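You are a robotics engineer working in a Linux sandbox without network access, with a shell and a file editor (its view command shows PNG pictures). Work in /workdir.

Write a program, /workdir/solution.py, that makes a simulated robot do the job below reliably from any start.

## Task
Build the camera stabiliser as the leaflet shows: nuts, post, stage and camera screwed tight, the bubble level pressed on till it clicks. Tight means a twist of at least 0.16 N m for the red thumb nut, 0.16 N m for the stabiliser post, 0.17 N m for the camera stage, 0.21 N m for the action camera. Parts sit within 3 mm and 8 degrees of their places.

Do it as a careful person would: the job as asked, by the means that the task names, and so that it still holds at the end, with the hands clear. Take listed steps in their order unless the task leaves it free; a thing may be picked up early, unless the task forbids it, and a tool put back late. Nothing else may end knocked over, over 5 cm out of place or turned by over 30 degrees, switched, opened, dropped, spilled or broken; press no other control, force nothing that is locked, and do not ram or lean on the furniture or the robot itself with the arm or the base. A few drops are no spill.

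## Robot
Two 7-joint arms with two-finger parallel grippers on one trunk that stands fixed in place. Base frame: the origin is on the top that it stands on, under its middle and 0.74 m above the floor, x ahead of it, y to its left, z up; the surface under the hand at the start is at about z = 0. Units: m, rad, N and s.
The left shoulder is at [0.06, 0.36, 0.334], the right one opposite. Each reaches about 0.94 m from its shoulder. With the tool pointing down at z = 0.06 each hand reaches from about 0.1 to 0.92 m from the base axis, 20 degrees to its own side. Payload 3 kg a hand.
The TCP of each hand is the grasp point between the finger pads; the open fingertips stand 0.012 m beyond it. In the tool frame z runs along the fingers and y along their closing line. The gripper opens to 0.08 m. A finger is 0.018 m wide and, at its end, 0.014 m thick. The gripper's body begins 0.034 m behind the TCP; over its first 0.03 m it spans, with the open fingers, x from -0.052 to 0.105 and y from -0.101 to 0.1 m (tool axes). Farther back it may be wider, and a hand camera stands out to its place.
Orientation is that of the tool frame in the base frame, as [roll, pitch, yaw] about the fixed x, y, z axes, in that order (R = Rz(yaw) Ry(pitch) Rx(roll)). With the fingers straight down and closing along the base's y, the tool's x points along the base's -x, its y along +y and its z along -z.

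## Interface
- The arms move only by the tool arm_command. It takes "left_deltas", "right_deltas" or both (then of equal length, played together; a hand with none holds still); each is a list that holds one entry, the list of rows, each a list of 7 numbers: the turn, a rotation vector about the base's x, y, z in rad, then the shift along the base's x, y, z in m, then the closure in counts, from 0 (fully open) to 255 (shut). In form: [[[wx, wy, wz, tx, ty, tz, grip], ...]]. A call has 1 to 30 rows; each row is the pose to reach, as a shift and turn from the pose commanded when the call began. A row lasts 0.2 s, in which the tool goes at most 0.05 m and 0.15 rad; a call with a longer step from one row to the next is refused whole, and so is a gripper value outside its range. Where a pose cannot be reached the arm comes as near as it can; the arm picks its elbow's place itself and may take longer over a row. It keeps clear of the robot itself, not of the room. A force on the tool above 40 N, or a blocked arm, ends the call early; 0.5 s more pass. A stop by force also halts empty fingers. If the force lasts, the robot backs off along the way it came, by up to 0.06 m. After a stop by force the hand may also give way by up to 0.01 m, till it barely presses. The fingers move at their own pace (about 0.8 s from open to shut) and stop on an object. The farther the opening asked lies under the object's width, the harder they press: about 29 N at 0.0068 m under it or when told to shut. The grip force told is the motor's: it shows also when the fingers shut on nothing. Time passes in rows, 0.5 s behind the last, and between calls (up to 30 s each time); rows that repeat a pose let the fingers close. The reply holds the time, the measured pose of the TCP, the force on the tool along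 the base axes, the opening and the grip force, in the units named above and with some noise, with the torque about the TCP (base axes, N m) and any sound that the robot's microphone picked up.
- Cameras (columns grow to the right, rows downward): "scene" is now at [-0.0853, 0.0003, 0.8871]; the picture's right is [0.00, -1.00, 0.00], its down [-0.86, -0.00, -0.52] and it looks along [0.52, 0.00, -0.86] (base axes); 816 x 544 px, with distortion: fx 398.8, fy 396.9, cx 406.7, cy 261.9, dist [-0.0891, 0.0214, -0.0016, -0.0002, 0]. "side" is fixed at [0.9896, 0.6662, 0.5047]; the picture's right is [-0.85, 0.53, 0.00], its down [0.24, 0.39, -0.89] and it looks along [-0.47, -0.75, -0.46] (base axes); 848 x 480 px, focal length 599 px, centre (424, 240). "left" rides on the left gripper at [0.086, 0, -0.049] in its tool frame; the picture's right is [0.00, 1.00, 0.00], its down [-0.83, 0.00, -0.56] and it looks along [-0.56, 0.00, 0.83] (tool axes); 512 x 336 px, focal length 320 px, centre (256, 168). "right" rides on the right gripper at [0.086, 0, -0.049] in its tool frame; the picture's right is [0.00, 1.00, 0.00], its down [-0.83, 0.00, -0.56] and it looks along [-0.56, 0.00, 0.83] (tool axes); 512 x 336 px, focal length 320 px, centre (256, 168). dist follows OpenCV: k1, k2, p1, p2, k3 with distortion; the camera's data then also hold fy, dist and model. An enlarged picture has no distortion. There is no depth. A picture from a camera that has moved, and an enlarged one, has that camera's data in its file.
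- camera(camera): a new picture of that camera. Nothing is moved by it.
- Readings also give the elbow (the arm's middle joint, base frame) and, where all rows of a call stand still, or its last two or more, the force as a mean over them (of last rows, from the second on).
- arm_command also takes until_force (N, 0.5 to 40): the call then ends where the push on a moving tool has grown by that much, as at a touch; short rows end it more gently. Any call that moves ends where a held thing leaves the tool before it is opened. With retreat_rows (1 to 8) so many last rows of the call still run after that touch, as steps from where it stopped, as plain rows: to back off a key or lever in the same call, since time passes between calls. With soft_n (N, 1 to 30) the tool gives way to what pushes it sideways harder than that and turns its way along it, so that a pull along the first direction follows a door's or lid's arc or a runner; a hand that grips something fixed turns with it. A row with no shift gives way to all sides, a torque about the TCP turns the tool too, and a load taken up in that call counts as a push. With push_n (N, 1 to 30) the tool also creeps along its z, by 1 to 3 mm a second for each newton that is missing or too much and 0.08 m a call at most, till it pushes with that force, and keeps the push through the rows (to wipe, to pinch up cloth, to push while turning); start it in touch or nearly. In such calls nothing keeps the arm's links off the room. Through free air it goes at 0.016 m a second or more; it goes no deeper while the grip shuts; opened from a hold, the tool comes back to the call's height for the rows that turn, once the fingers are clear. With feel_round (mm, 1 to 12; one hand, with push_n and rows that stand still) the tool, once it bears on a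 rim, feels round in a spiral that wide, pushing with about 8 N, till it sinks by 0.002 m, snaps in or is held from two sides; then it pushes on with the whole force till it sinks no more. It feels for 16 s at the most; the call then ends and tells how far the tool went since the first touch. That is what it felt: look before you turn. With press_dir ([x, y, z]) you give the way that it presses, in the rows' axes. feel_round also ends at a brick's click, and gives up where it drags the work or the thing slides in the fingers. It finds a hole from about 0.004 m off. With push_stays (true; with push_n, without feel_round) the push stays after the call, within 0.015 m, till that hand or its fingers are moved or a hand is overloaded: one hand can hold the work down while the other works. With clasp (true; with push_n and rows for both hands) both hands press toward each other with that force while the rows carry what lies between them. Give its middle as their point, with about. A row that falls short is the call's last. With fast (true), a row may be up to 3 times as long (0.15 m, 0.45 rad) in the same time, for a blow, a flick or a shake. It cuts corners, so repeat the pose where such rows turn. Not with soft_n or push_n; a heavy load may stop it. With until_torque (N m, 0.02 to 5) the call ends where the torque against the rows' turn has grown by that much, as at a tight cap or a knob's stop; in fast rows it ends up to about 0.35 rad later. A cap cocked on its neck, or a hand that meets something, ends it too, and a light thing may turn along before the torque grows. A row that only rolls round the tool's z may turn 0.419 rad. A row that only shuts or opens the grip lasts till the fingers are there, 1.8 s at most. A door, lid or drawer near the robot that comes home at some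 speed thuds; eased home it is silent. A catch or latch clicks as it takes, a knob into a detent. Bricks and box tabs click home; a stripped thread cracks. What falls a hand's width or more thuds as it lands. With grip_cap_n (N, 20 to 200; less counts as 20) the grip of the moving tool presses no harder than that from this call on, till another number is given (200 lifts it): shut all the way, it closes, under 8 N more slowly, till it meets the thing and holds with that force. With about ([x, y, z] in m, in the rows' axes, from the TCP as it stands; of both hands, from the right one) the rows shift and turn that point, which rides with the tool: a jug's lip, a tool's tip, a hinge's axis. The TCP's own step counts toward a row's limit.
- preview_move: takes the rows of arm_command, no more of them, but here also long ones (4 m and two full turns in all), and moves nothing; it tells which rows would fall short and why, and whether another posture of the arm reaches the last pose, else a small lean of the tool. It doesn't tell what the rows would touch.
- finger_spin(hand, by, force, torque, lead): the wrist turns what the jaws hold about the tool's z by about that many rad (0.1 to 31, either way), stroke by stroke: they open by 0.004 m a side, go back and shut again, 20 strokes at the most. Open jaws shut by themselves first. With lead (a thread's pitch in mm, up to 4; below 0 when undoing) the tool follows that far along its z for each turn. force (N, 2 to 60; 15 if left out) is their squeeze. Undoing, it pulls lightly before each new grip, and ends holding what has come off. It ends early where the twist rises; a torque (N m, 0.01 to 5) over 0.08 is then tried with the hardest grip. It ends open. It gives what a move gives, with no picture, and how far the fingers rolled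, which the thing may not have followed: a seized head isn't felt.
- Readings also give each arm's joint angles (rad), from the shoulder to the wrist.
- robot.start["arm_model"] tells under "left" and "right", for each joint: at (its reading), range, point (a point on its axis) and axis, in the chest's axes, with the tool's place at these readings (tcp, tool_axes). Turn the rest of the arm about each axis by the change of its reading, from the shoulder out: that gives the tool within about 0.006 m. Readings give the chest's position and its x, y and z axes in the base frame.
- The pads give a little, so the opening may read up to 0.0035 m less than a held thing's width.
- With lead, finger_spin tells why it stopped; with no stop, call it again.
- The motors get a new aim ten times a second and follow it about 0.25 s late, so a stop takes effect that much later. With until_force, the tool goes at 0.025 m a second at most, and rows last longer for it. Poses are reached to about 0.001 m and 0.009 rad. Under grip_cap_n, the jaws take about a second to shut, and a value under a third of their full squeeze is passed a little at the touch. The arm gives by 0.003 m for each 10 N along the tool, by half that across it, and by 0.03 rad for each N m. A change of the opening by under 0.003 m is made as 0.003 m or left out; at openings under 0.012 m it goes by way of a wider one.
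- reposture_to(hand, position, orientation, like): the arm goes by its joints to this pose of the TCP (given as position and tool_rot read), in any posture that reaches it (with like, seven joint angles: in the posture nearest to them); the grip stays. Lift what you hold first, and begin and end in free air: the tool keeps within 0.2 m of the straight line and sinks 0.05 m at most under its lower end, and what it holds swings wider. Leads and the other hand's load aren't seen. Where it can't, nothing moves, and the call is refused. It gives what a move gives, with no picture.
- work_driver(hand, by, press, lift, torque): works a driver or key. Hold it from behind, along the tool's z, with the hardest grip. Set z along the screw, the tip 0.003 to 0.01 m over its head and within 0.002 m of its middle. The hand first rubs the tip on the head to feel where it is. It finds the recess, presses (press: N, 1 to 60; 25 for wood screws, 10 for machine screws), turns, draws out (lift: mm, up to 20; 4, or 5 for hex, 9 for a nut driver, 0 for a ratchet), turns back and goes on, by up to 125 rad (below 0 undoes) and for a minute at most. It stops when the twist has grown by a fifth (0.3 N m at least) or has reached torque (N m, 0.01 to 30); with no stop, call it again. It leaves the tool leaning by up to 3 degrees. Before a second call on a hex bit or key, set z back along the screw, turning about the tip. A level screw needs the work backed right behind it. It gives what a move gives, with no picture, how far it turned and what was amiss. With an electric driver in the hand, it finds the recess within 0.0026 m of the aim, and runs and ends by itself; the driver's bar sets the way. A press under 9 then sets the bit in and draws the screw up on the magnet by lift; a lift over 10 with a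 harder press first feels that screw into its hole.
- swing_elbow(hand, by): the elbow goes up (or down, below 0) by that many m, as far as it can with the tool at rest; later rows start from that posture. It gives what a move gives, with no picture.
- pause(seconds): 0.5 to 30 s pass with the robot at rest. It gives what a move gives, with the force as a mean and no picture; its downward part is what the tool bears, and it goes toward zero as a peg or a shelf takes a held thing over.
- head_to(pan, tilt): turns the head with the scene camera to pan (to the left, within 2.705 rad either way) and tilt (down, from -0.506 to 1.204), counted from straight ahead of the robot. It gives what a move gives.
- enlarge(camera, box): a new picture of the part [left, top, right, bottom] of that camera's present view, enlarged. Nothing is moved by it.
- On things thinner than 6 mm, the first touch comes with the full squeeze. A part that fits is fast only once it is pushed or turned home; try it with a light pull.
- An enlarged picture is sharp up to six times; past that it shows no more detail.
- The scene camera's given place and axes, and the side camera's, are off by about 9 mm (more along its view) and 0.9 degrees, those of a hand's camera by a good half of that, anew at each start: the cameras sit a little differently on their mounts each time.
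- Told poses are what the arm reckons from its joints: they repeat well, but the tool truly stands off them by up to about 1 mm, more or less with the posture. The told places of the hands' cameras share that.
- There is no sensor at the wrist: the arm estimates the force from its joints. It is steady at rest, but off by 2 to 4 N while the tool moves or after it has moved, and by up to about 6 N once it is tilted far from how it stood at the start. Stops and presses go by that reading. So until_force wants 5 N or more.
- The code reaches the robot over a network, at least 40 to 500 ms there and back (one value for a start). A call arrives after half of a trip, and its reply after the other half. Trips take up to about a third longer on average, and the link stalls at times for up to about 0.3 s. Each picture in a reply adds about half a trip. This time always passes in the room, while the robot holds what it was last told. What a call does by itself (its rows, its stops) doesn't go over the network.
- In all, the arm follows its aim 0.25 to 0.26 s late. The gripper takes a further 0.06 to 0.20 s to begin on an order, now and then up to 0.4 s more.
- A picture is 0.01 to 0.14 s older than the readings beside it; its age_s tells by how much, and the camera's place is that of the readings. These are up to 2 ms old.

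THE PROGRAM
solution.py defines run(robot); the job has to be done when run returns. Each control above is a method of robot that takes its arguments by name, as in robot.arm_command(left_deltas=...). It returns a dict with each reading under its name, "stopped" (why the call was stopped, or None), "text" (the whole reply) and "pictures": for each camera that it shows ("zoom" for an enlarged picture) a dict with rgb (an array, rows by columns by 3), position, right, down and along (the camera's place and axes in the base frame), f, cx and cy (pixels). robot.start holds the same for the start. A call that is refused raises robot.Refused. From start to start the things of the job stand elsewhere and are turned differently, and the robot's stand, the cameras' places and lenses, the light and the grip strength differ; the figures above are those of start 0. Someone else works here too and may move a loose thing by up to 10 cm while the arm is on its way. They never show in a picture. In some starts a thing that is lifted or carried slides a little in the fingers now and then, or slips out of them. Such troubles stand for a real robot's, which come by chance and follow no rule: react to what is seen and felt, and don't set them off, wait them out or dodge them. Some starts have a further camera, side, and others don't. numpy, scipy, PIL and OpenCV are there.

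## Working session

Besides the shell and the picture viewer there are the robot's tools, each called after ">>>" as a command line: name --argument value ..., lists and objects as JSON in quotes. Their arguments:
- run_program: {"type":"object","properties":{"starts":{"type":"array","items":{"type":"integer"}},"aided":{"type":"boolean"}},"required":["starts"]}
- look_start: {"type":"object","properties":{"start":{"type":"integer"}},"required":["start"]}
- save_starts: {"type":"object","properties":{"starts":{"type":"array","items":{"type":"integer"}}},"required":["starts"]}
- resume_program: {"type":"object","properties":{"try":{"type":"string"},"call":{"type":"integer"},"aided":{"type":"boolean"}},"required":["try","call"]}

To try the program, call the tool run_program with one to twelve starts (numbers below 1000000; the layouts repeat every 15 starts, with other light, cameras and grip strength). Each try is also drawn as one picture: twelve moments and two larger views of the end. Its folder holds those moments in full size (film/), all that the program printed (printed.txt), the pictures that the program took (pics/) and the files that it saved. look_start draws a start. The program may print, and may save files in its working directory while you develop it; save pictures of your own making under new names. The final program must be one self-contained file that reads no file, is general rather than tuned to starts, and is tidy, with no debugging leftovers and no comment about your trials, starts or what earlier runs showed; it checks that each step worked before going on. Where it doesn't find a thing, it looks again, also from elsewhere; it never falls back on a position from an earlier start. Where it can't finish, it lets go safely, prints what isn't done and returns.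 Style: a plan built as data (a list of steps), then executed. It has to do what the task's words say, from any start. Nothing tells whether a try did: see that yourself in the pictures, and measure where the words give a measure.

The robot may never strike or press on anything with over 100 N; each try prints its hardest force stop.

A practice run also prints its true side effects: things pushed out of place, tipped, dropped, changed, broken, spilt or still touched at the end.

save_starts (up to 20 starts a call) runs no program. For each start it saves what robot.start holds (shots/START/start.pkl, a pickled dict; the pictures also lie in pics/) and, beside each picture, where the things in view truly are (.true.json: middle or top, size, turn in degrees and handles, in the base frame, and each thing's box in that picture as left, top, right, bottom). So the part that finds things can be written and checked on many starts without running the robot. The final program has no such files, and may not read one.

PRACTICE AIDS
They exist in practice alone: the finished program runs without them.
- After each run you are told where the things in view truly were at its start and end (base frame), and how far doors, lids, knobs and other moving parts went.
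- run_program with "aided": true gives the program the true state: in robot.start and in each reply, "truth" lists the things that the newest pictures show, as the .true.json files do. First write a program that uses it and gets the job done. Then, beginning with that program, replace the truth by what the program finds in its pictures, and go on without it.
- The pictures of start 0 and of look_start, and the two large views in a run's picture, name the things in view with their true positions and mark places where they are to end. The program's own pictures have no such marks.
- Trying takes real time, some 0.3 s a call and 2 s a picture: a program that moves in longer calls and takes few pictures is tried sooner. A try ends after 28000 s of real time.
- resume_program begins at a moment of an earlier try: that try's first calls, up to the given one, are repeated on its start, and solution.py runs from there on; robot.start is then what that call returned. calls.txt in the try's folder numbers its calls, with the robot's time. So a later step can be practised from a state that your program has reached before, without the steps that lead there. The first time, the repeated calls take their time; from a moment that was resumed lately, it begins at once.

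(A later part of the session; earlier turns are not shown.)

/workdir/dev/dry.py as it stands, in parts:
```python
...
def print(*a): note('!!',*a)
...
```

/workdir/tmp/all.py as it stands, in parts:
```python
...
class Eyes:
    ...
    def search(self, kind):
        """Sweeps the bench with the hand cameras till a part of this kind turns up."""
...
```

>>> run_program --starts '[15,16,17,18,19,20,21,22,23,25]' --aided true

```text
start 15: the program ran to its end; ended at 920 s after 490 calls; force stops 0; side effects: none; picture: runs/020_start15/film.png
truly, at the start (base frame, m): large counterweight middle [0.311, -0.319, 0.005], turned -131.0 degrees; large counterweight middle [0.411, -0.161, 0.017], turned -104.0 degrees; small counterweight middle [0.495, -0.149, 0.017], turned 82.0 degrees; large counterweight middle [0.621, -0.231, 0.017], turned -150.0 degrees; large counterweight middle [0.571, -0.392, 0.005], turned 117.0 degrees; small counterweight middle [0.426, -0.358, 0.013], turned 2.0 degrees; bearing ring middle [0.671, -0.051, 0.012], turned -159.0 degrees; gimbal handle middle [0.395, 0.27, 0.052], turned -147.0 degrees; top collar middle [0.641, 0.302, 0.018], turned -47.0 degrees; red thumb nut middle [0.374, -0.051, 0.019], turned -92.0 degrees; red thumb nut middle [0.331, -0.241, 0.013], turned 81.0 degrees; stabiliser post middle [0.41, 0.2, 0.095], turned 90.0 degrees; camera stage middle [0.484, 0.296, 0.026], turned 102.0 degrees; action camera middle [0.551, 0.274, 0.032], turned 89.0 degrees; bubble level middle [0.655, 0.109, 0.019], turned -105.0 degrees; stabiliser foot middle [0.495, 0.0, 0.039], turned 90.0 degrees
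truly, at the end (base frame, m): large counterweight middle [0.493, 0.071, 0.039], turned -123.0 degrees; large counterweight middle [0.493, 0.071, 0.029], turned -120.0 degrees; small counterweight middle [0.493, 0.071, 0.048], turned 143.0 degrees; large counterweight middle [0.493, -0.073, 0.029], turned 119.0 degrees; large counterweight middle [0.493, -0.073, 0.039], turned 175.0 degrees; small counterweight middle [0.493, -0.073, 0.048], turned 33.0 degrees; bearing ring middle [0.672, -0.051, 0.012], turned -158.0 degrees; gimbal handle middle [0.395, 0.27, 0.052], turned -147.0 degrees; top collar middle [0.641, 0.302, 0.018], turned -47.0 degrees; red thumb nut middle [0.494, 0.071, 0.06], turned -102.0 degrees; red thumb nut middle [0.493, -0.073, 0.06], turned 165.0 degrees; stabiliser post middle [0.494, -0.001, 0.107], turned 83.0 degrees; camera stage middle [0.484, 0.296, 0.026], turned 102.0 degrees; action camera middle [0.551, 0.274, 0.032], turned 89.0 degrees; bubble level middle [0.655, 0.109, 0.019], turned -105.0 degrees; stabiliser foot middle [0.494, -0.001, 0.039], turned 90.0 degrees
screw on a thumb nut: the red thumb nut slipped out of the fingers
screw on the post: found no way to grip the stabiliser post on its pin
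screw on the post: found no way to grip the stabiliser post on its pin
screw on the post: the work is not where it was
screw on the post: the work is not where it was
~^^^^^^^^^^^^
  File "solution.py", line 1964, in g
    return f(job,step)
  File "solution.py", line 1750, in screw_on
    self.mount(step, self.turn_tight, 1.5 * MM)
    ~~~~~~~~~~^^^^^^^^^^^^^^^^^^^^^^^^^^^^^^^^^
  File "solution.py", line 1686, in mount
    height = self.sight(arm, step, self.pending)
  File "solution.py", line 1919, in g
    r=f(self,*a,**k)
  File "solution.py", line 1648, in sight
    best = max(guesses, key=lambda g: g.score)
ValueError: max() iterable argument is empty

left 9 t 919.7 wall 2356

start 16: the program ran to its end; ended at 700 s after 325 calls; force stops 0; side effects: none; picture: runs/020_start16/film.png
truly, at the start (base frame, m): large counterweight middle [0.63, -0.295, 0.017], turned 69.0 degrees; large counterweight middle [0.332, -0.467, 0.011], turned 168.0 degrees; small counterweight middle [0.376, -0.366, 0.017], turned -1.0 degrees; large counterweight middle [0.582, -0.505, 0.005], turned 66.0 degrees; large counterweight middle [0.585, -0.395, 0.017], turned 144.0 degrees; small counterweight middle [0.298, -0.373, 0.005], turned 19.0 degrees; bearing ring middle [0.648, 0.237, 0.016], turned 28.0 degrees; gimbal handle middle [0.48, 0.174, 0.026], turned -58.0 degrees; top collar middle [0.618, 0.138, 0.018], turned -149.0 degrees; red thumb nut middle [0.613, -0.186, 0.019], turned -155.0 degrees; red thumb nut middle [0.486, -0.459, 0.012], turned -59.0 degrees; stabiliser post middle [0.41, 0.1, 0.095], turned 90.0 degrees; camera stage middle [0.498, 0.107, 0.026], turned 151.0 degrees; action camera middle [0.347, 0.131, 0.032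], turned -121.0 degrees; bubble level middle [0.607, -0.068, 0.019], turned -95.0 degrees; stabiliser foot middle [0.495, -0.1, 0.039], turned 90.0 degrees
truly, at the end (base frame, m): large counterweight middle [0.496, -0.028, 0.029], turned -19.0 degrees; large counterweight middle [0.495, -0.172, 0.039], turned -162.0 degrees; small counterweight middle [0.496, -0.028, 0.049], turned 89.0 degrees; large counterweight middle [0.495, -0.028, 0.039], turned -7.0 degrees; large counterweight middle [0.495, -0.172, 0.029], turned 53.0 degrees; small counterweight middle [0.298, -0.373, 0.005], turned 19.0 degrees; bearing ring middle [0.648, 0.237, 0.016], turned 28.0 degrees; gimbal handle middle [0.48, 0.174, 0.026], turned -58.0 degrees; top collar middle [0.618, 0.138, 0.018], turned -149.0 degrees; red thumb nut middle [0.613, -0.186, 0.019], turned -155.0 degrees; red thumb nut middle [0.486, -0.459, 0.012], turned -61.0 degrees; stabiliser post middle [0.41, 0.1, 0.095], turned 90.0 degrees; camera stage middle [0.498, 0.107, 0.026], turned 151.0 degrees; action camera middle [0.347, 0.132, 0.032], turned -121.0 degrees; bubble level middle [0.607, -0.068, 0.019], turned -95.0 degrees; tour t-shirt middle [0.286, -0.586, 0.035], its own corners (two of the hem, then the upper outer ends) [[0.262, -0.526, 0.001], [0.309, -0.577, 0.001], [0.275, -0.692, 0.001], [0.247, -0.611, 0.001]], the middle of its top edge [0.265, -0.602, 0.077], 17% lying open
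put on a large counterweight: the fingers did not close well on the large counterweight
put on a large counterweight: the two views of the large counterweight do not agree
put on a large counterweight: the two views of the large counterweight do not agree
put on a large counterweight: the two views of the large counterweight do not agree
put on a large counterweight: the large counterweight is not where it was seen
put on a large counterweight: the arm was held up on its way
put on a small counterweight: the arm was held up on its way
put on a small counterweight: the arm was held up on its way
put on a small counterweight: the arm was held up on its way
put on a small counterweight: the arm was held up on its way
put on a small counterweight: the arm was held up on its way
put on a small counterweight: the arm was held up on its way
left 13 t 700.1 wall 967

start 17: the program ran to its end; ended at 1270 s after 637 calls; force stops 0; side effects: none; picture: runs/020_start17/film.png
truly, at the start (base frame, m): large counterweight middle [0.59, -0.055, 0.017], turned -90.0 degrees; large counterweight middle [0.472, -0.225, 0.017], turned 42.0 degrees; small counterweight middle [0.303, -0.273, 0.005], turned 148.0 degrees; large counterweight middle [0.402, -0.356, 0.015], turned -125.0 degrees; large counterweight middle [0.567, -0.416, 0.005], turned -33.0 degrees; small counterweight middle [0.611, -0.164, 0.017], turned -88.0 degrees; bearing ring middle [0.521, 0.341, 0.016], turned -10.0 degrees; gimbal handle middle [0.293, 0.26, 0.014], turned 146.0 degrees; top collar middle [0.62, 0.031, 0.018], turned 68.0 degrees; red thumb nut middle [0.632, -0.372, 0.007], turned -25.0 degrees; red thumb nut middle [0.452, -0.132, 0.019], turned -91.0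 degrees; stabiliser post middle [0.41, 0.2, 0.095], turned 90.0 degrees; camera stage middle [0.382, 0.078, 0.026], turned 119.0 degrees; action camera middle [0.56, 0.176, 0.032], turned -178.0 degrees; bubble level middle [0.402, 0.012, 0.019], turned 0.0 degrees; stabiliser foot middle [0.495, 0.0, 0.039], turned 90.0 degrees
truly, at the end (base frame, m): large counterweight middle [0.501, 0.045, 0.029], turned -151.0 degrees; large counterweight middle [0.482, -0.098, 0.029], turned -57.0 degrees; small counterweight middle [0.482, -0.097, 0.048], turned 122.0 degrees; large counterweight middle [0.482, -0.097, 0.039], turned -54.0 degrees; large counterweight middle [0.501, 0.046, 0.039], turned -129.0 degrees; small counterweight middle [0.501, 0.045, 0.048], turned -172.0 degrees; bearing ring middle [0.492, -0.025, 0.143], turned -60.0 degrees; gimbal handle middle [0.533, -0.206, 0.026], turned -159.0 degrees; top collar middle [0.62, 0.031, 0.018], turned 68.0 degrees; red thumb nut middle [0.482, -0.097, 0.06], turned -68.0 degrees; red thumb nut middle [0.501, 0.046, 0.06], turned -88.0 degrees; stabiliser post middle [0.492, -0.026, 0.107], turned 60.0 degrees; camera stage middle [0.382, 0.078, 0.026], turned 119.0 degrees; action camera middle [0.56, 0.176, 0.032], turned -178.0 degrees; bubble level middle [0.402, 0.012, 0.019], turned 0.0 degrees; tour t-shirt middle [0.286, -0.486, 0.034], its own corners (two of the hem, then the upper outer ends) [[0.262, -0.426, 0.001], [0.309, -0.477, 0.001], [0.275, -0.592, 0.001], [0.247, -0.511, 0.001]], the middle of its top edge [0.263, -0.501, 0.076], 17% lying open
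screw on a thumb nut: the work is not where it was
put on the handle: the fingers met something on their way to the gimbal handle
put on the handle: found no place to put the gimbal handle down
put on the handle: the work is not where it was
put on the handle: the work is not where it was
put on the handle: the work is not where it was
put on the handle: the fingers met something on their way to the gimbal handle
left 7 t 1270.1 wall 2805

start 18: the program ran to its end; ended at 1116 s after 565 calls; force stops 0; side effects: none; picture: runs/020_start18/film.png
truly, at the start (base frame, m): large counterweight middle [0.641, -0.276, 0.017], turned 5.0 degrees; large counterweight middle [0.315, -0.053, 0.005], turned 48.0 degrees; small counterweight middle [0.526, -0.389, 0.005], turned -36.0 degrees; large counterweight middle [0.42, -0.099, 0.017], turned -99.0 degrees; large counterweight middle [0.45, -0.397, 0.005], turned -14.0 degrees; small counterweight middle [0.36, -0.126, 0.017], turned -91.0 degrees; bearing ring middle [0.64, 0.161, 0.016], turned 86.0 degrees; gimbal handle middle [0.285, 0.246, 0.014], turned -170.0 degrees; top collar middle [0.435, 0.311, 0.018], turned 153.0 degrees; red thumb nut middle [0.351, -0.32, 0.019], turned -131.0 degrees; red thumb nut middle [0.635, -0.13, 0.019], turned -20.0 degrees; stabiliser post middle [0.41, 0.2, 0.095], turned 90.0 degrees; camera stage middle [0.39, 0.111, 0.026], turned 117.0 degrees; action camera middle [0.511, 0.246, 0.032], turned 102.0 degrees; bubble level middle [0.57, 0.021, 0.019], turned -153.0 degrees; stabiliser foot middle [0.495, 0.0, 0.039], turned 90.0 degrees
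truly, at the end (base frame, m): large counterweight middle [0.495, 0.072, 0.039], turned -59.0 degrees; large counterweight middle [0.5, -0.073, 0.029], turned -41.0 degrees; small counterweight middle [0.499, -0.073, 0.048], turned 24.0 degrees; large counterweight middle [0.495, 0.072, 0.029], turned 24.0 degrees; large counterweight middle [0.5, -0.073, 0.039], turned 79.0 degrees; small counterweight middle [0.495, 0.071, 0.048], turned -162.0 degrees; bearing ring middle [0.498, 0.0, 0.143], turned 19.0 degrees; gimbal handle middle [0.533, -0.203, 0.026], turned -165.0 degrees; top collar middle [0.435, 0.311, 0.018], turned 153.0 degrees; red thumb nut middle [0.5, -0.072, 0.06], turned -146.0 degrees; red thumb nut middle [0.495, 0.072, 0.06], turned 135.0 degrees; stabiliser post middle [0.498, 0.0, 0.107], turned -107.0 degrees; camera stage middle [0.39, 0.111, 0.026], turned 117.0 degrees; action camera middle [0.511, 0.246, 0.032], turned 102.0 degrees; bubble level middle [0.577, 0.307, 0.019], turned -153.0 degrees; tour t-shirt middle [0.286, -0.486, 0.035], its own corners (two of the hem, then the upper outer ends) [[0.262, -0.426, 0.001], [0.309, -0.477, 0.001], [0.276, -0.592, 0.001], [0.247, -0.51, 0.001]], the middle of its top edge [0.265, -0.502, 0.077], 17% lying open
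put on the handle: the arm was held up on its way
put on the handle: the arm was held up on its way
put on the handle: the arm was held up on its way
put on the handle: the arm was held up on its way
put on the handle: the work is not where it was
put on the handle: the work is not where it was
left 7 t 1115.9 wall 2235

start 19: the program ran to its end; ended at 1076 s after 578 calls; force stops 0; side effects: none; picture: runs/020_start19/film.png
truly, at the start (base frame, m): large counterweight middle [0.464, -0.23, 0.017], turned -125.0 degrees; large counterweight middle [0.291, -0.277, 0.005], turned -38.0 degrees; small counterweight middle [0.575, -0.354, 0.014], turned -171.0 degrees; large counterweight middle [0.338, -0.108, 0.014], turned 137.0 degrees; large counterweight middle [0.645, -0.184, 0.017], turned 28.0 degrees; small counterweight middle [0.47, -0.314, 0.017], turned 48.0 degrees; bearing ring middle [0.378, 0.324, 0.016], turned -86.0 degrees; gimbal handle middle [0.307, 0.241, 0.015], turned 24.0 degrees; top collar middle [0.335, 0.046, 0.012], turned 131.0 degrees; red thumb nut middle [0.336, -0.356, 0.01], turned -21.0 degrees; red thumb nut middle [0.645, -0.364, 0.007], turned 118.0 degrees; stabiliser post middle [0.41, 0.2, 0.095], turned 90.0 degrees; camera stage middle [0.409, 0.098, 0.026], turned -137.0 degrees; action camera middle [0.532, 0.161, 0.032], turned 36.0 degrees; bubble level middle [0.636, 0.015, 0.019], turned 111.0 degrees; stabiliser foot middle [0.495, 0.0, 0.039], turned 90.0 degrees
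truly, at the end (base frame, m): large counterweight middle [0.488, -0.077, 0.029], turned 142.0 degrees; large counterweight middle [0.488, -0.077, 0.039], turned 37.0 degrees; small counterweight middle [0.488, -0.077, 0.048], turned -82.0 degrees; large counterweight middle [0.496, 0.066, 0.029], turned 165.0 degrees; large counterweight middle [0.497, 0.066, 0.039], turned 18.0 degrees; small counterweight middle [0.497, 0.066, 0.048], turned 12.0 degrees; bearing ring middle [0.378, 0.324, 0.016], turned -86.0 degrees; gimbal handle middle [0.307, 0.241, 0.015], turned 25.0 degrees; top collar middle [0.593, 0.234, 0.018], turned 134.0 degrees; red thumb nut middle [0.496, 0.066, 0.06], turned -153.0 degrees; red thumb nut middle [0.488, -0.078, 0.06], turned -82.0 degrees; stabiliser post middle [0.492, -0.006, 0.107], turned -77.0 degrees; camera stage middle [0.409, 0.098, 0.026], turned -137.0 degrees; action camera middle [0.532, 0.161, 0.032], turned 36.0 degrees; bubble level middle [0.562, 0.307, 0.019], turned 111.0 degrees; tour t-shirt middle [0.286, -0.486, 0.035], its own corners (two of the hem, then the upper outer ends) [[0.262, -0.426, 0.001], [0.309, -0.477, 0.001], [0.275, -0.592, 0.001], [0.247, -0.511, 0.001]], the middle of its top edge [0.264, -0.502, 0.077], 17% lying open
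screw on a thumb nut: the red thumb nut slipped out of the fingers
screw on the post: found no way to grip the stabiliser post on its pin
screw on the post: the work is not where it was
screw on the post: the stabiliser post is not on its pin
screw on the post: no stabiliser post is to be seen
screw on the post: the stabiliser post is not where it was seen
screw on the post: no stabiliser post is to be seen
left 9 t 1075.7 wall 2319

start 20: the program ran to its end; ended at 1328 s after 617 calls; force stops 0; side effects: none; picture: runs/020_start20/film.png
truly, at the start (base frame, m): large counterweight middle [0.574, -0.135, 0.017], turned 63.0 degrees; large counterweight middle [0.378, -0.227, 0.017], turned -5.0 degrees; small counterweight middle [0.419, -0.105, 0.017], turned 56.0 degrees; large counterweight middle [0.624, -0.225, 0.017], turned -132.0 degrees; large counterweight middle [0.349, -0.072, 0.017], turned 141.0 degrees; small counterweight middle [0.391, -0.167, 0.017], turned 96.0 degrees; bearing ring middle [0.545, 0.301, 0.016], turned -135.0 degrees; gimbal handle middle [0.296, 0.151, 0.014], turned 161.0 degrees; top collar middle [0.576, 0.033, 0.018], turned 37.0 degrees; red thumb nut middle [0.567, -0.3, 0.019], turned 173.0 degrees; red thumb nut middle [0.519, -0.37, 0.007], turned -117.0 degrees; stabiliser post middle [0.41, 0.2, 0.095], turned 90.0 degrees; camera stage middle [0.466, 0.201, 0.026], turned 66.0 degrees; action camera middle [0.336, 0.288, 0.029], turned 6.0 degrees; bubble level middle [0.625, 0.365, 0.011], turned -6.0 degrees; stabiliser foot middle [0.495, 0.0, 0.039], turned 90.0 degrees
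truly, at the end (base frame, m): large counterweight middle [0.493, 0.068, 0.029], turned -10.0 degrees; large counterweight middle [0.493, 0.069, 0.039], turned -49.0 degrees; small counterweight middle [0.493, 0.069, 0.048], turned 13.0 degrees; large counterweight middle [0.492, -0.075, 0.039], turned -45.0 degrees; large counterweight middle [0.492, -0.075, 0.029], turned 53.0 degrees; small counterweight middle [0.492, -0.075, 0.048], turned 20.0 degrees; bearing ring middle [0.493, -0.004, 0.143], turned -74.0 degrees; gimbal handle middle [0.517, -0.004, 0.126], turned 89.0 degrees; top collar middle [0.561, 0.22, 0.018], turned 37.0 degrees; red thumb nut middle [0.493, 0.069, 0.06], turned 148.0 degrees; red thumb nut middle [0.492, -0.075, 0.06], turned 20.0 degrees; stabiliser post middle [0.493, -0.003, 0.107], turned -82.0 degrees; camera stage middle [0.466, 0.201, 0.026], turned 66.0 degrees; action camera middle [0.336, 0.288, 0.029], turned 7.0 degrees; bubble level middle [0.625, 0.365, 0.011], turned -6.0 degrees; tour t-shirt middle [0.286, -0.486, 0.035], its own corners (two of the hem, then the upper outer ends) [[0.262, -0.426, 0.001], [0.309, -0.477, 0.001], [0.275, -0.592, 0.001], [0.247, -0.511, 0.001]], the middle of its top edge [0.264, -0.502, 0.077], 17% lying open
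put on the handle: the arm was held up on its way
put on the handle: the fingers did not close well on the gimbal handle
put on the handle: the work is not where it was
point the handle ahead: the gimbal handle is not on its pin
Traceback (most recent call last):
  File "solution.py", line 1980, in run
    else: job.carry_out()
          ~~~~~~~~~~~~~^^
  File "solution.py", line 1817, in carry_out
    step.action(self, step)
    ~~~~~~~~~~~^^^^^^^^^^^^
  File "solution.py", line 1964, in g
    return f(job,step)
  File "solution.py", line 1773, in point_handle
    handle = next(t for t in bench.built if t.kind is HANDLE)
StopIteration

left 6 t 1325.1 wall 2689

start 21: the program ran to its end; ended at 1107 s after 579 calls; force stops 0; side effects: none; picture: runs/020_start21/film.png
truly, at the start (base frame, m): large counterweight middle [0.637, -0.244, 0.017], turned 132.0 degrees; large counterweight middle [0.456, -0.245, 0.017], turned 112.0 degrees; small counterweight middle [0.62, -0.162, 0.017], turned -105.0 degrees; large counterweight middle [0.39, -0.517, 0.005], turned -178.0 degrees; large counterweight middle [0.361, -0.23, 0.017], turned -129.0 degrees; small counterweight middle [0.598, -0.5, 0.005], turned -10.0 degrees; bearing ring middle [0.352, -0.064, 0.016], turned 173.0 degrees; gimbal handle middle [0.549, 0.085, 0.026], turned -3.0 degrees; top collar middle [0.628, -0.063, 0.018], turned -65.0 degrees; red thumb nut middle [0.555, -0.194, 0.019], turned 68.0 degrees; red thumb nut middle [0.463, -0.325, 0.019], turned -152.0 degrees; stabiliser post middle [0.41, 0.1, 0.095], turned 90.0 degrees; camera stage middle [0.483, 0.057, 0.026], turned 125.0 degrees; action camera middle [0.325, 0.174, 0.025], turned 0.0 degrees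; bubble level middle [0.654, -0.012, 0.019], turned 23.0 degrees; stabiliser foot middle [0.495, -0.1, 0.039], turned 90.0 degrees
truly, at the end (base frame, m): large counterweight middle [0.502, -0.028, 0.039], turned 44.0 degrees; large counterweight middle [0.502, -0.028, 0.029], turned 17.0 degrees; small counterweight middle [0.501, -0.028, 0.048], turned 161.0 degrees; large counterweight middle [0.489, -0.171, 0.039], turned 102.0 degrees; large counterweight middle [0.489, -0.171, 0.029], turned -42.0 degrees; small counterweight middle [0.488, -0.171, 0.048], turned 74.0 degrees; bearing ring middle [0.495, -0.099, 0.143], turned -72.0 degrees; gimbal handle middle [0.564, 0.164, 0.026], turned -34.0 degrees; top collar middle [0.628, -0.063, 0.018], turned -65.0 degrees; red thumb nut middle [0.502, -0.028, 0.06], turned -15.0 degrees; red thumb nut middle [0.489, -0.171, 0.06], turned 0.0 degrees; stabiliser post middle [0.495, -0.099, 0.107], turned -158.0 degrees; camera stage middle [0.483, 0.057, 0.026], turned 125.0 degrees; action camera middle [0.324, 0.174, 0.025], turned 0.0 degrees; bubble level middle [0.654, -0.012, 0.019], turned 23.0 degrees; tour t-shirt middle [0.286, -0.586, 0.033], its own corners (two of the hem, then the upper outer ends) [[0.262, -0.526, 0.001], [0.309, -0.577, 0.001], [0.276, -0.692, 0.002], [0.247, -0.61, 0.001]], the middle of its top edge [0.263, -0.6, 0.076], 17% lying open
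put on a large counterweight: the large counterweight does not come up
put on the handle: the work is not where it was
put on the handle: the gimbal handle slipped out of the fingers
put on the handle: the work is not where it was
put on the handle: the work is not where it was
put on the handle: the work is not where it was
put on the handle: the work is not where it was
left 7 t 1106.7 wall 2688

start 22: the program ran to its end; ended at 680 s after 326 calls; force stops 0; side effects: none; picture: runs/020_start22/film.png
truly, at the start (base frame, m): large counterweight middle [0.569, -0.291, 0.005], turned 128.0 degrees; large counterweight middle [0.423, -0.179, 0.017], turned -175.0 degrees; small counterweight middle [0.612, 0.078, 0.017], turned -75.0 degrees; large counterweight middle [0.576, -0.143, 0.017], turned -29.0 degrees; large counterweight middle [0.347, -0.264, 0.012], turned 1.0 degrees; small counterweight middle [0.33, 0.033, 0.011], turned 152.0 degrees; bearing ring middle [0.619, 0.194, 0.016], turned 107.0 degrees; gimbal handle middle [0.292, 0.288, 0.014], turned -157.0 degrees; top collar middle [0.658, 0.399, 0.018], turned -30.0 degrees; red thumb nut middle [0.423, -0.04, 0.019], turned -132.0 degrees; red thumb nut middle [0.462, -0.263, 0.013], turned -178.0 degrees; stabiliser post middle [0.41, 0.3, 0.095], turned 90.0 degrees; camera stage middle [0.459, 0.377, 0.026], turned -66.0 degrees; action camera middle [0.559, 0.285, 0.032], turned 139.0 degrees; bubble level middle [0.637, 0.446, 0.019], turned -179.0 degrees; tour t-shirt middle [0.286, -0.386, 0.035], its own corners (two of the hem, then the upper outer ends) [[0.262, -0.326, 0.001], [0.309, -0.377, 0.001], [0.276, -0.492, 0.001], [0.247, -0.41, 0.001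]], the middle of its top edge [0.265, -0.402, 0.077], 17% lying open
truly, at the end (base frame, m): large counterweight middle [0.494, 0.026, 0.039], turned -141.0 degrees; large counterweight middle [0.494, 0.026, 0.029], turned 107.0 degrees; small counterweight middle [0.494, 0.17, 0.048], turned -134.0 degrees; large counterweight middle [0.493, 0.17, 0.029], turned -104.0 degrees; large counterweight middle [0.494, 0.17, 0.039], turned 31.0 degrees; small counterweight middle [0.495, 0.027, 0.049], turned -161.0 degrees; bearing ring middle [0.619, 0.194, 0.016], turned 107.0 degrees; gimbal handle middle [0.292, 0.288, 0.014], turned -157.0 degrees; top collar middle [0.658, 0.399, 0.018], turned -30.0 degrees; red thumb nut middle [0.494, 0.17, 0.06], turned -132.0 degrees; red thumb nut middle [0.462, -0.263, 0.013], turned -178.0 degrees; stabiliser post middle [0.41, 0.3, 0.095], turned 90.0 degrees; camera stage middle [0.459, 0.377, 0.026], turned -66.0 degrees; action camera middle [0.559, 0.285, 0.032], turned 139.0 degrees; bubble level middle [0.637, 0.446, 0.019], turned -179.0 degrees; orange patch lead middle [0.339, 0.65, 0.003]
screw on a thumb nut: the fingers met something on their way to the red thumb nut
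screw on a thumb nut: the fingers met something on their way to the red thumb nut
screw on a thumb nut: the fingers met something on their way to the red thumb nut
screw on a thumb nut: the fingers met something on their way to the red thumb nut
screw on a thumb nut: the fingers met something on their way to the red thumb nut
screw on a thumb nut: the fingers met something on their way to the red thumb nut
left 11 t 679.6 wall 2200

start 23: the program ran to its end; ended at 610 s after 263 calls; force stops 0; side effects: none; picture: runs/020_start23/film.png
truly, at the start (base frame, m): large counterweight middle [0.369, -0.409, 0.017], turned 173.0 degrees; large counterweight middle [0.325, -0.301, 0.011], turned 178.0 degrees; small counterweight middle [0.553, -0.433, 0.017], turned 110.0 degrees; large counterweight middle [0.471, -0.42, 0.017], turned 93.0 degrees; large counterweight middle [0.564, -0.29, 0.017], turned -155.0 degrees; small counterweight middle [0.6, -0.149, 0.017], turned 160.0 degrees; bearing ring middle [0.617, -0.079, 0.016], turned 113.0 degrees; gimbal handle middle [0.56, 0.074, 0.026], turned 146.0 degrees; top collar middle [0.663, 0.145, 0.018], turned 164.0 degrees; red thumb nut middle [0.498, -0.494, 0.007], turned -161.0 degrees; red thumb nut middle [0.368, -0.227, 0.019], turned -48.0 degrees; stabiliser post middle [0.41, 0.1, 0.095], turned 90.0 degrees; camera stage middle [0.478, 0.082, 0.026], turned -179.0 degrees; action camera middle [0.364, 0.015, 0.032], turned -44.0 degrees; bubble level middle [0.686, 0.04, 0.011], turned 113.0 degrees; stabiliser foot middle [0.495, -0.1, 0.039], turned 90.0 degrees
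truly, at the end (base frame, m): large counterweight middle [0.369, -0.409, 0.017], turned 173.0 degrees; large counterweight middle [0.495, -0.171, 0.029], turned 179.0 degrees; small counterweight middle [0.553, -0.433, 0.017], turned 110.0 degrees; large counterweight middle [0.496, -0.028, 0.039], turned -180.0 degrees; large counterweight middle [0.496, -0.028, 0.029], turned 112.0 degrees; small counterweight middle [0.6, -0.149, 0.017], turned 160.0 degrees; bearing ring middle [0.617, -0.079, 0.016], turned 113.0 degrees; gimbal handle middle [0.56, 0.074, 0.026], turned 146.0 degrees; top collar middle [0.663, 0.145, 0.018], turned 164.0 degrees; red thumb nut middle [0.498, -0.494, 0.007], turned -161.0 degrees; red thumb nut middle [0.368, -0.227, 0.019], turned -48.0 degrees; stabiliser post middle [0.41, 0.1, 0.095], turned 91.0 degrees; camera stage middle [0.478, 0.082, 0.026], turned -179.0 degrees; action camera middle [0.365, 0.015, 0.032], turned -44.0 degrees; bubble level middle [0.686, 0.04, 0.011], turned 113.0 degrees; tour t-shirt middle [0.286, -0.586, 0.035], its own corners (two of the hem, then the upper outer ends) [[0.262, -0.526, 0.001], [0.309, -0.577, 0.001], [0.276, -0.692, 0.001], [0.247, -0.61, 0.001]], the middle of its top edge [0.265, -0.602, 0.077], 17% lying open
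put on a large counterweight: the large counterweight does not come up
put on a large counterweight: the arm was held up on its way
put on a large counterweight: found no way to take the large counterweight
put on a large counterweight: found no way to take the large counterweight
put on a large counterweight: found no way to take the large counterweight
put on a large counterweight: found no way to take the large counterweight
put on a large counterweight: found no way to take the large counterweight
put on a large counterweight: found no way to take the large counterweight
left 15 t 609.5 wall 824

start 25: the program ran to its end; ended at 1884 s after 782 calls; force stops 0; side effects: none; picture: runs/020_start25/film.png
truly, at the start (base frame, m): large counterweight middle [0.392, -0.093, 0.017], turned 114.0 degrees; large counterweight middle [0.374, -0.181, 0.017], turned 74.0 degrees; small counterweight middle [0.565, -0.338, 0.017], turned 143.0 degrees; large counterweight middle [0.404, -0.25, 0.017], turned 14.0 degrees; large counterweight middle [0.608, -0.132, 0.017], turned -1.0 degrees; small counterweight middle [0.65, -0.049, 0.017], turned -141.0 degrees; bearing ring middle [0.459, 0.349, 0.016], turned 58.0 degrees; gimbal handle middle [0.568, 0.165, 0.026], turned -97.0 degrees; top collar middle [0.671, 0.098, 0.013], turned 57.0 degrees; red thumb nut middle [0.463, -0.392, 0.007], turned 39.0 degrees; red thumb nut middle [0.566, -0.27, 0.019], turned 37.0 degrees; stabiliser post middle [0.41, 0.2, 0.095], turned 90.0 degrees; camera stage middle [0.389, 0.094, 0.026], turned 94.0 degrees; action camera middle [0.601, 0.302, 0.032], turned -51.0 degrees; bubble level middle [0.631, 0.054, 0.019], turned 126.0 degrees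; stabiliser foot middle [0.495, 0.0, 0.039], turned 90.0 degrees
truly, at the end (base frame, m): large counterweight middle [0.496, 0.072, 0.029], turned -161.0 degrees; large counterweight middle [0.496, 0.073, 0.039], turned 2.0 degrees; small counterweight middle [0.494, -0.071, 0.048], turned 100.0 degrees; large counterweight middle [0.494, -0.072, 0.039], turned 100.0 degrees; large counterweight middle [0.495, -0.072, 0.029], turned 87.0 degrees; small counterweight middle [0.496, 0.073, 0.048], turned 140.0 degrees; bearing ring middle [0.459, 0.349, 0.016], turned 58.0 degrees; gimbal handle middle [0.569, 0.163, 0.026], turned -97.0 degrees; top collar middle [0.672, 0.098, 0.013], turned 55.0 degrees; red thumb nut middle [0.495, -0.071, 0.06], turned 180.0 degrees; red thumb nut middle [0.496, 0.073, 0.06], turned -4.0 degrees; stabiliser post middle [0.478, 0.243, 0.095], turned -101.0 degrees; camera stage middle [0.389, 0.094, 0.026], turned 93.0 degrees; action camera middle [0.601, 0.302, 0.032], turned -51.0 degrees; bubble level middle [0.615, 0.235, 0.019], turned -132.0 degrees; tour t-shirt middle [0.286, -0.486, 0.035], its own corners (two of the hem, then the upper outer ends) [[0.262, -0.426, 0.001], [0.309, -0.477, 0.001], [0.275, -0.592, 0.001], [0.247, -0.511, 0.001]], the middle of its top edge [0.264, -0.502, 0.077], 17% lying open
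put on a large counterweight: the large counterweight has moved
put on a small counterweight: the small counterweight slipped out of the fingers
screw on the post: the work is not where it was
screw on the post: row 13 steps farther than a row can; nothing moved
screw on the post: found no way to take the stabiliser post
screw on the post: found no way to take the stabiliser post
screw on the post: found no way to take the stabiliser post
screw on the post: found no way to take the stabiliser post
left 9 t 1883.8 wall 3712
```

```bash
cd /workdir; cat > dev/fl.py <<'E'
import sys,re
# usage: fl.py run from to [width]  : compact log between calls, without survey listings
run,a,b=sys.argv[1],int(sys.argv[2]),int(sys.argv[3]); w=int(sys.argv[4]) if len(sys.argv)>4 else 210
skip=None
for l in open('/workdir/runs/%s/log.txt'%run):
    m=re.match(r' *(\d+) +[\d.]+ ( *)(.*)',l)
    if not m or not a<=int(m[1])<=b: continue
    t=m[3]
    if t.startswith(('> survey','> search','> calibrate','> first')): skip=len(m[2])
    elif skip is not None and len(m[2])<=skip: skip=None
    if skip is not None and re.search(r' s[01]\.\d\d',t) and not t.startswith(('work','like')): continue
    t=re.sub(r' T \[.*?\]','',t) if '-T' not in sys.argv else t
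    t=re.sub(r'; the commanded pose.*?(?=\||$)','',t); t=re.sub(r' +',' ',t).replace('[ ','[').replace(' ]',']').replace('counterweight','cw').replace('stabiliser ','')
    print(m[1],t[:w])
E
for s in 15 16 17 18 19 20 21 22 23 25; do echo "== $s: $(grep FAILED runs/020_start$s/log.txt | awk '{n=$1; $1="";$2="";$3=""; k=n $0; if(k!=p) printf "%s:%s; ", n, substr($0,4,32); p=k}')"; done
```

```text
== 15: 273:the red thumb nut slipped out of; 454:found no way to grip the stabili; 463:found no way to grip the stabili; 472:the work is not where it was; 481:the work is not where it was; 
== 16: 96:the fingers did not close well o; 127:the two views of the large count; 137:the two views of the large count; 147:the two views of the large count; 155:the large counterweight is not w; 170:the arm was held up on its way; 256:the arm was held up on its way; 269:the arm was held up on its way; 282:the arm was held up on its way; 295:the arm was held up on its way; 308:the arm was held up on its way; 321:the arm was held up on its way; 
== 17: 269:the work is not where it was; 467:the fingers met something on the; 488:found no place to put the gimbal; 548:the work is not where it was; 574:the work is not where it was; 598:the work is not where it was; 633:the fingers met something on the; 
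== 18: 438:the arm was held up on its way; 455:the arm was held up on its way; 472:the arm was held up on its way; 489:the arm was held up on its way; 533:the work is not where it was; 558:the work is not where it was; 
== 19: 207:the red thumb nut slipped out of; 449:found no way to grip the stabili; 458:the work is not where it was; 466:the stabiliser post is not on it; 506:no stabiliser post is to be seen; 534:the stabiliser post is not where; 574:no stabiliser post is to be seen; 
== 20: 486:the arm was held up on its way; 520:the fingers did not close well o; 557:the work is not where it was; 610:the gimbal handle is not on its ; 
== 21: 121:the large counterweight does not; 458:the work is not where it was; 503:the work is not where it was; 526:the work is not where it was; 549:the work is not where it was; 572:the work is not where it was; 
== 22: 252:the fingers met something on the; 266:the fingers met something on the; 280:the fingers met something on the; 294:the fingers met something on the; 308:the fingers met something on the; 322:the fingers met something on the; 
== 23: 57:the large counterweight does not; 98:the arm was held up on its way; 174:found no way to take the large c; 191:found no way to take the large c; 208:found no way to take the large c; 225:found no way to take the large c; 242:found no way to take the large c; 259:found no way to take the large c; 
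== 25: 114:the large counterweight has move; 172:the small counterweight slipped ; 408:the work is not where it was; 547:found no way to take the stabili; 622:found no way to take the stabili; 699:found no way to take the stabili; 778:found no way to take the stabili; 
```

```bash
cd /workdir; grep -h "held up" -B4 runs/020_start16/log.txt | grep " \. " | cut -c1-330 | head -8; echo; grep -h "held up" -B3 runs/020_start18/log.txt | grep " \. " | cut -c1-330 | head -6;  echo; grep -h "held up" -B3 runs/020_start2[03]/log.txt | grep " \. " | cut -c1-330 | head -8
```

```text
  167  323.4   . r repo n1 g0 p [ 360.1 -620.   360.2] yaw -34.3 tilt 0.1 F [2.4, 1.2, -0.9] T [-0.02, 0.11, 0.07] gap 79.9 gf 0 el 0.65 q  
  168  331.4    . l  n25 g0 p [ 330.5 -399.2  115.1] yaw -90.1 tilt 19.9 F [-1.2, -0.6, 0.6] T [0.25, 0.04, 0.27] gap 79.9 gf 0 el 0.45 q [ 1.   1.   0.3  1.3 -0.2  0.6 -0.3] 
  170  336.3    . l  n13 g0 p [ 293.6 -416.7  155.3] yaw -56.5 tilt 17.6 F [1.1, -0.1, 0.6] T [0.24, 0.18, 0.21] gap 79.9 gf 0 el 0.40 q [ 0.7  1.2  1.1  1.2 -1.3  1.1  0.8] left hand out of reach, approached as far as the arm can: row 7 (row 7: the arm would meet the other arm; short by 0.005 m and 0.07 rad)
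  254  486.7   . r  n8 g0 p [ 328.1 -373.1  379.9] yaw -179.9 tilt 19.8 F [0.9, 0.9, -0.8] T [-0.2, -0.03, -0.06] gap 79.9 gf 0 el 0.60 q  
  255  491.3   . r repo n1 g0 p [ 360.  -619.9  359.8] yaw -34.7 tilt 0.1 F [-0.2, 1.4, -0.4] T [-0.04, 0.01, -0.14] gap 79.9 gf 0 el 0.65 q  
  256  497.6    . l  n24 g0 p [ 277.8 -332.4  128.9] yaw 1.6 tilt 0.6 F [0.9, 1.3, -1.9] T [-0.02, 0.18, 0.3] gap 79.9 gf 0 el 0.47 q [ 0.8  0.9  0.6  1.4 -0.6  1.   1.6] left hand out of reach, approached as far as the arm can: row 23 (row 23: the arm would meet the other arm; short by 0.043 m and 0.017 rad)
  267  526.4   . r  n8 g0 p [ 328.8 -373.2  380.3] yaw -179.7 tilt 19.8 F [-0.1, -0.4, -1.8] T [-0.1, -0.02, -0.26] gap 79.9 gf 0 el 0.60 q  
  268  531.0   . r repo n1 g0 p [ 359.8 -620.2  359.9] yaw -34.6 tilt 0.2 F [1.8, 1.4, -1.6] T [-0.11, 0.05, -0.16] gap 79.9 gf 0 el 0.65 q  

  435  811.5    . r  n20 g0 p [257.2 194.3 176.3] yaw 60.0 tilt 0.3 F [-0.2, -2.2, 0.6] T [0.29, -0.11, 0.2] gap 79.9 gf 0 el 0.60 q [ 0.6  0.4  0.6  2.1 -0.3  0.8  0.4] 
  437  819.1    . r  n30 g0 p [238.2 259.5 224.7] yaw -129.3 tilt 0.2 F [-0.4, -2.2, 1.3] T [0.26, -0.06, 0.05] gap 79.9 gf 0 el 0.55 q [ 0.4  0.7  1.   1.8 -0.7  1.1 -2.3] right hand out of reach, approached as far as the arm can: row 26 (row 26: the arm would meet the other arm; short by 0.003 m and 0.14 rad)
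  438  820.6    . r  n4 g0 p [237.5 259.  145. ] yaw -129.4 tilt 0.2 F [0.1, -0.9, 1.6] T [0.03, 0.01, 0.11] gap 79.9 gf 0 el 0.52 q  
  452  859.8    . r  n20 g0 p [256.3 194.6 176.4] yaw 60.4 tilt 0.3 F [-0.2, -1.0, 1.8] T [0.15, -0.15, -0.02] gap 79.9 gf 0 el 0.60 q [ 0.6  0.4  0.6  2.1 -0.3  0.8  0.4] 
  454  867.5    . r  n30 g0 p [238.  259.6 228.1] yaw -130.0 tilt 0.2 F [0.3, -1.0, -0.2] T [0.21, -0.07, -0.11] gap 79.9 gf 0 el 0.56 q [ 0.4  0.7  1.   1.8 -0.7  1.1 -2.3] right hand out of reach, approached as far as the arm can: row 26 (row 26: the arm would meet the other arm; short by 0.004 m and 0.157 rad)
  455  868.9    . r  n4 g0 p [237.9 259.2 147.8] yaw -130.0 tilt 0.2 F [0.2, -0.4, 1.1] T [0.24, 0.02, 0.28] gap 79.9 gf 0 el 0.52 q  

  485 1017.9   . l repo n1 g0 p [359.6 620.3 360.3] yaw 34.5 tilt 0.1 F [-0.8, -1.6, -3.1] T [0.17, -0.15, -0.19] gap 79.4 gf 0 el 0.65 q  
  486 1022.9    . r  n22 g0 p [135.  158.5 334.2] yaw -30.6 tilt 0.4 F [0.7, -0.2, -0.8] T [0.04, -0.07, -0.06] gap 79.8 gf 0 el 0.60 q [-0.1 -0.6  1.4  2.1  0.6  1.2  1.5] right hand out of reach, approached as far as the arm can: row 19 (row 19: the arm would meet the other arm; short by 0.008 m and 0.0 rad)
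   97  197.3    . l  n30 g63 p [ 309.8 -302.7  151.5] yaw -59.6 tilt 12.8 F [1.4, 0.0, 0.4] T [0.03, 0.15, 0.08] gap 60.1 gf 0 el 0.50 q [ 0.7  0.8  0.7  1.5 -0.9  1.   0.7] 
   98  200.3    . l  n12 g63 p [ 305.8 -302.    77.1] yaw 3.5 tilt 16.4 F [0.8, 1.8, 1.6] T [-0.26, 0.22, 0.09] gap 60.1 gf 0 el 0.48 q [ 0.8  0.9  0.5  1.5 -0.9  0.9  1.9] the left forearm leant on something, up to 22 N | stops so far: 1 | stopped in row 12: the arm was blocked; 
```

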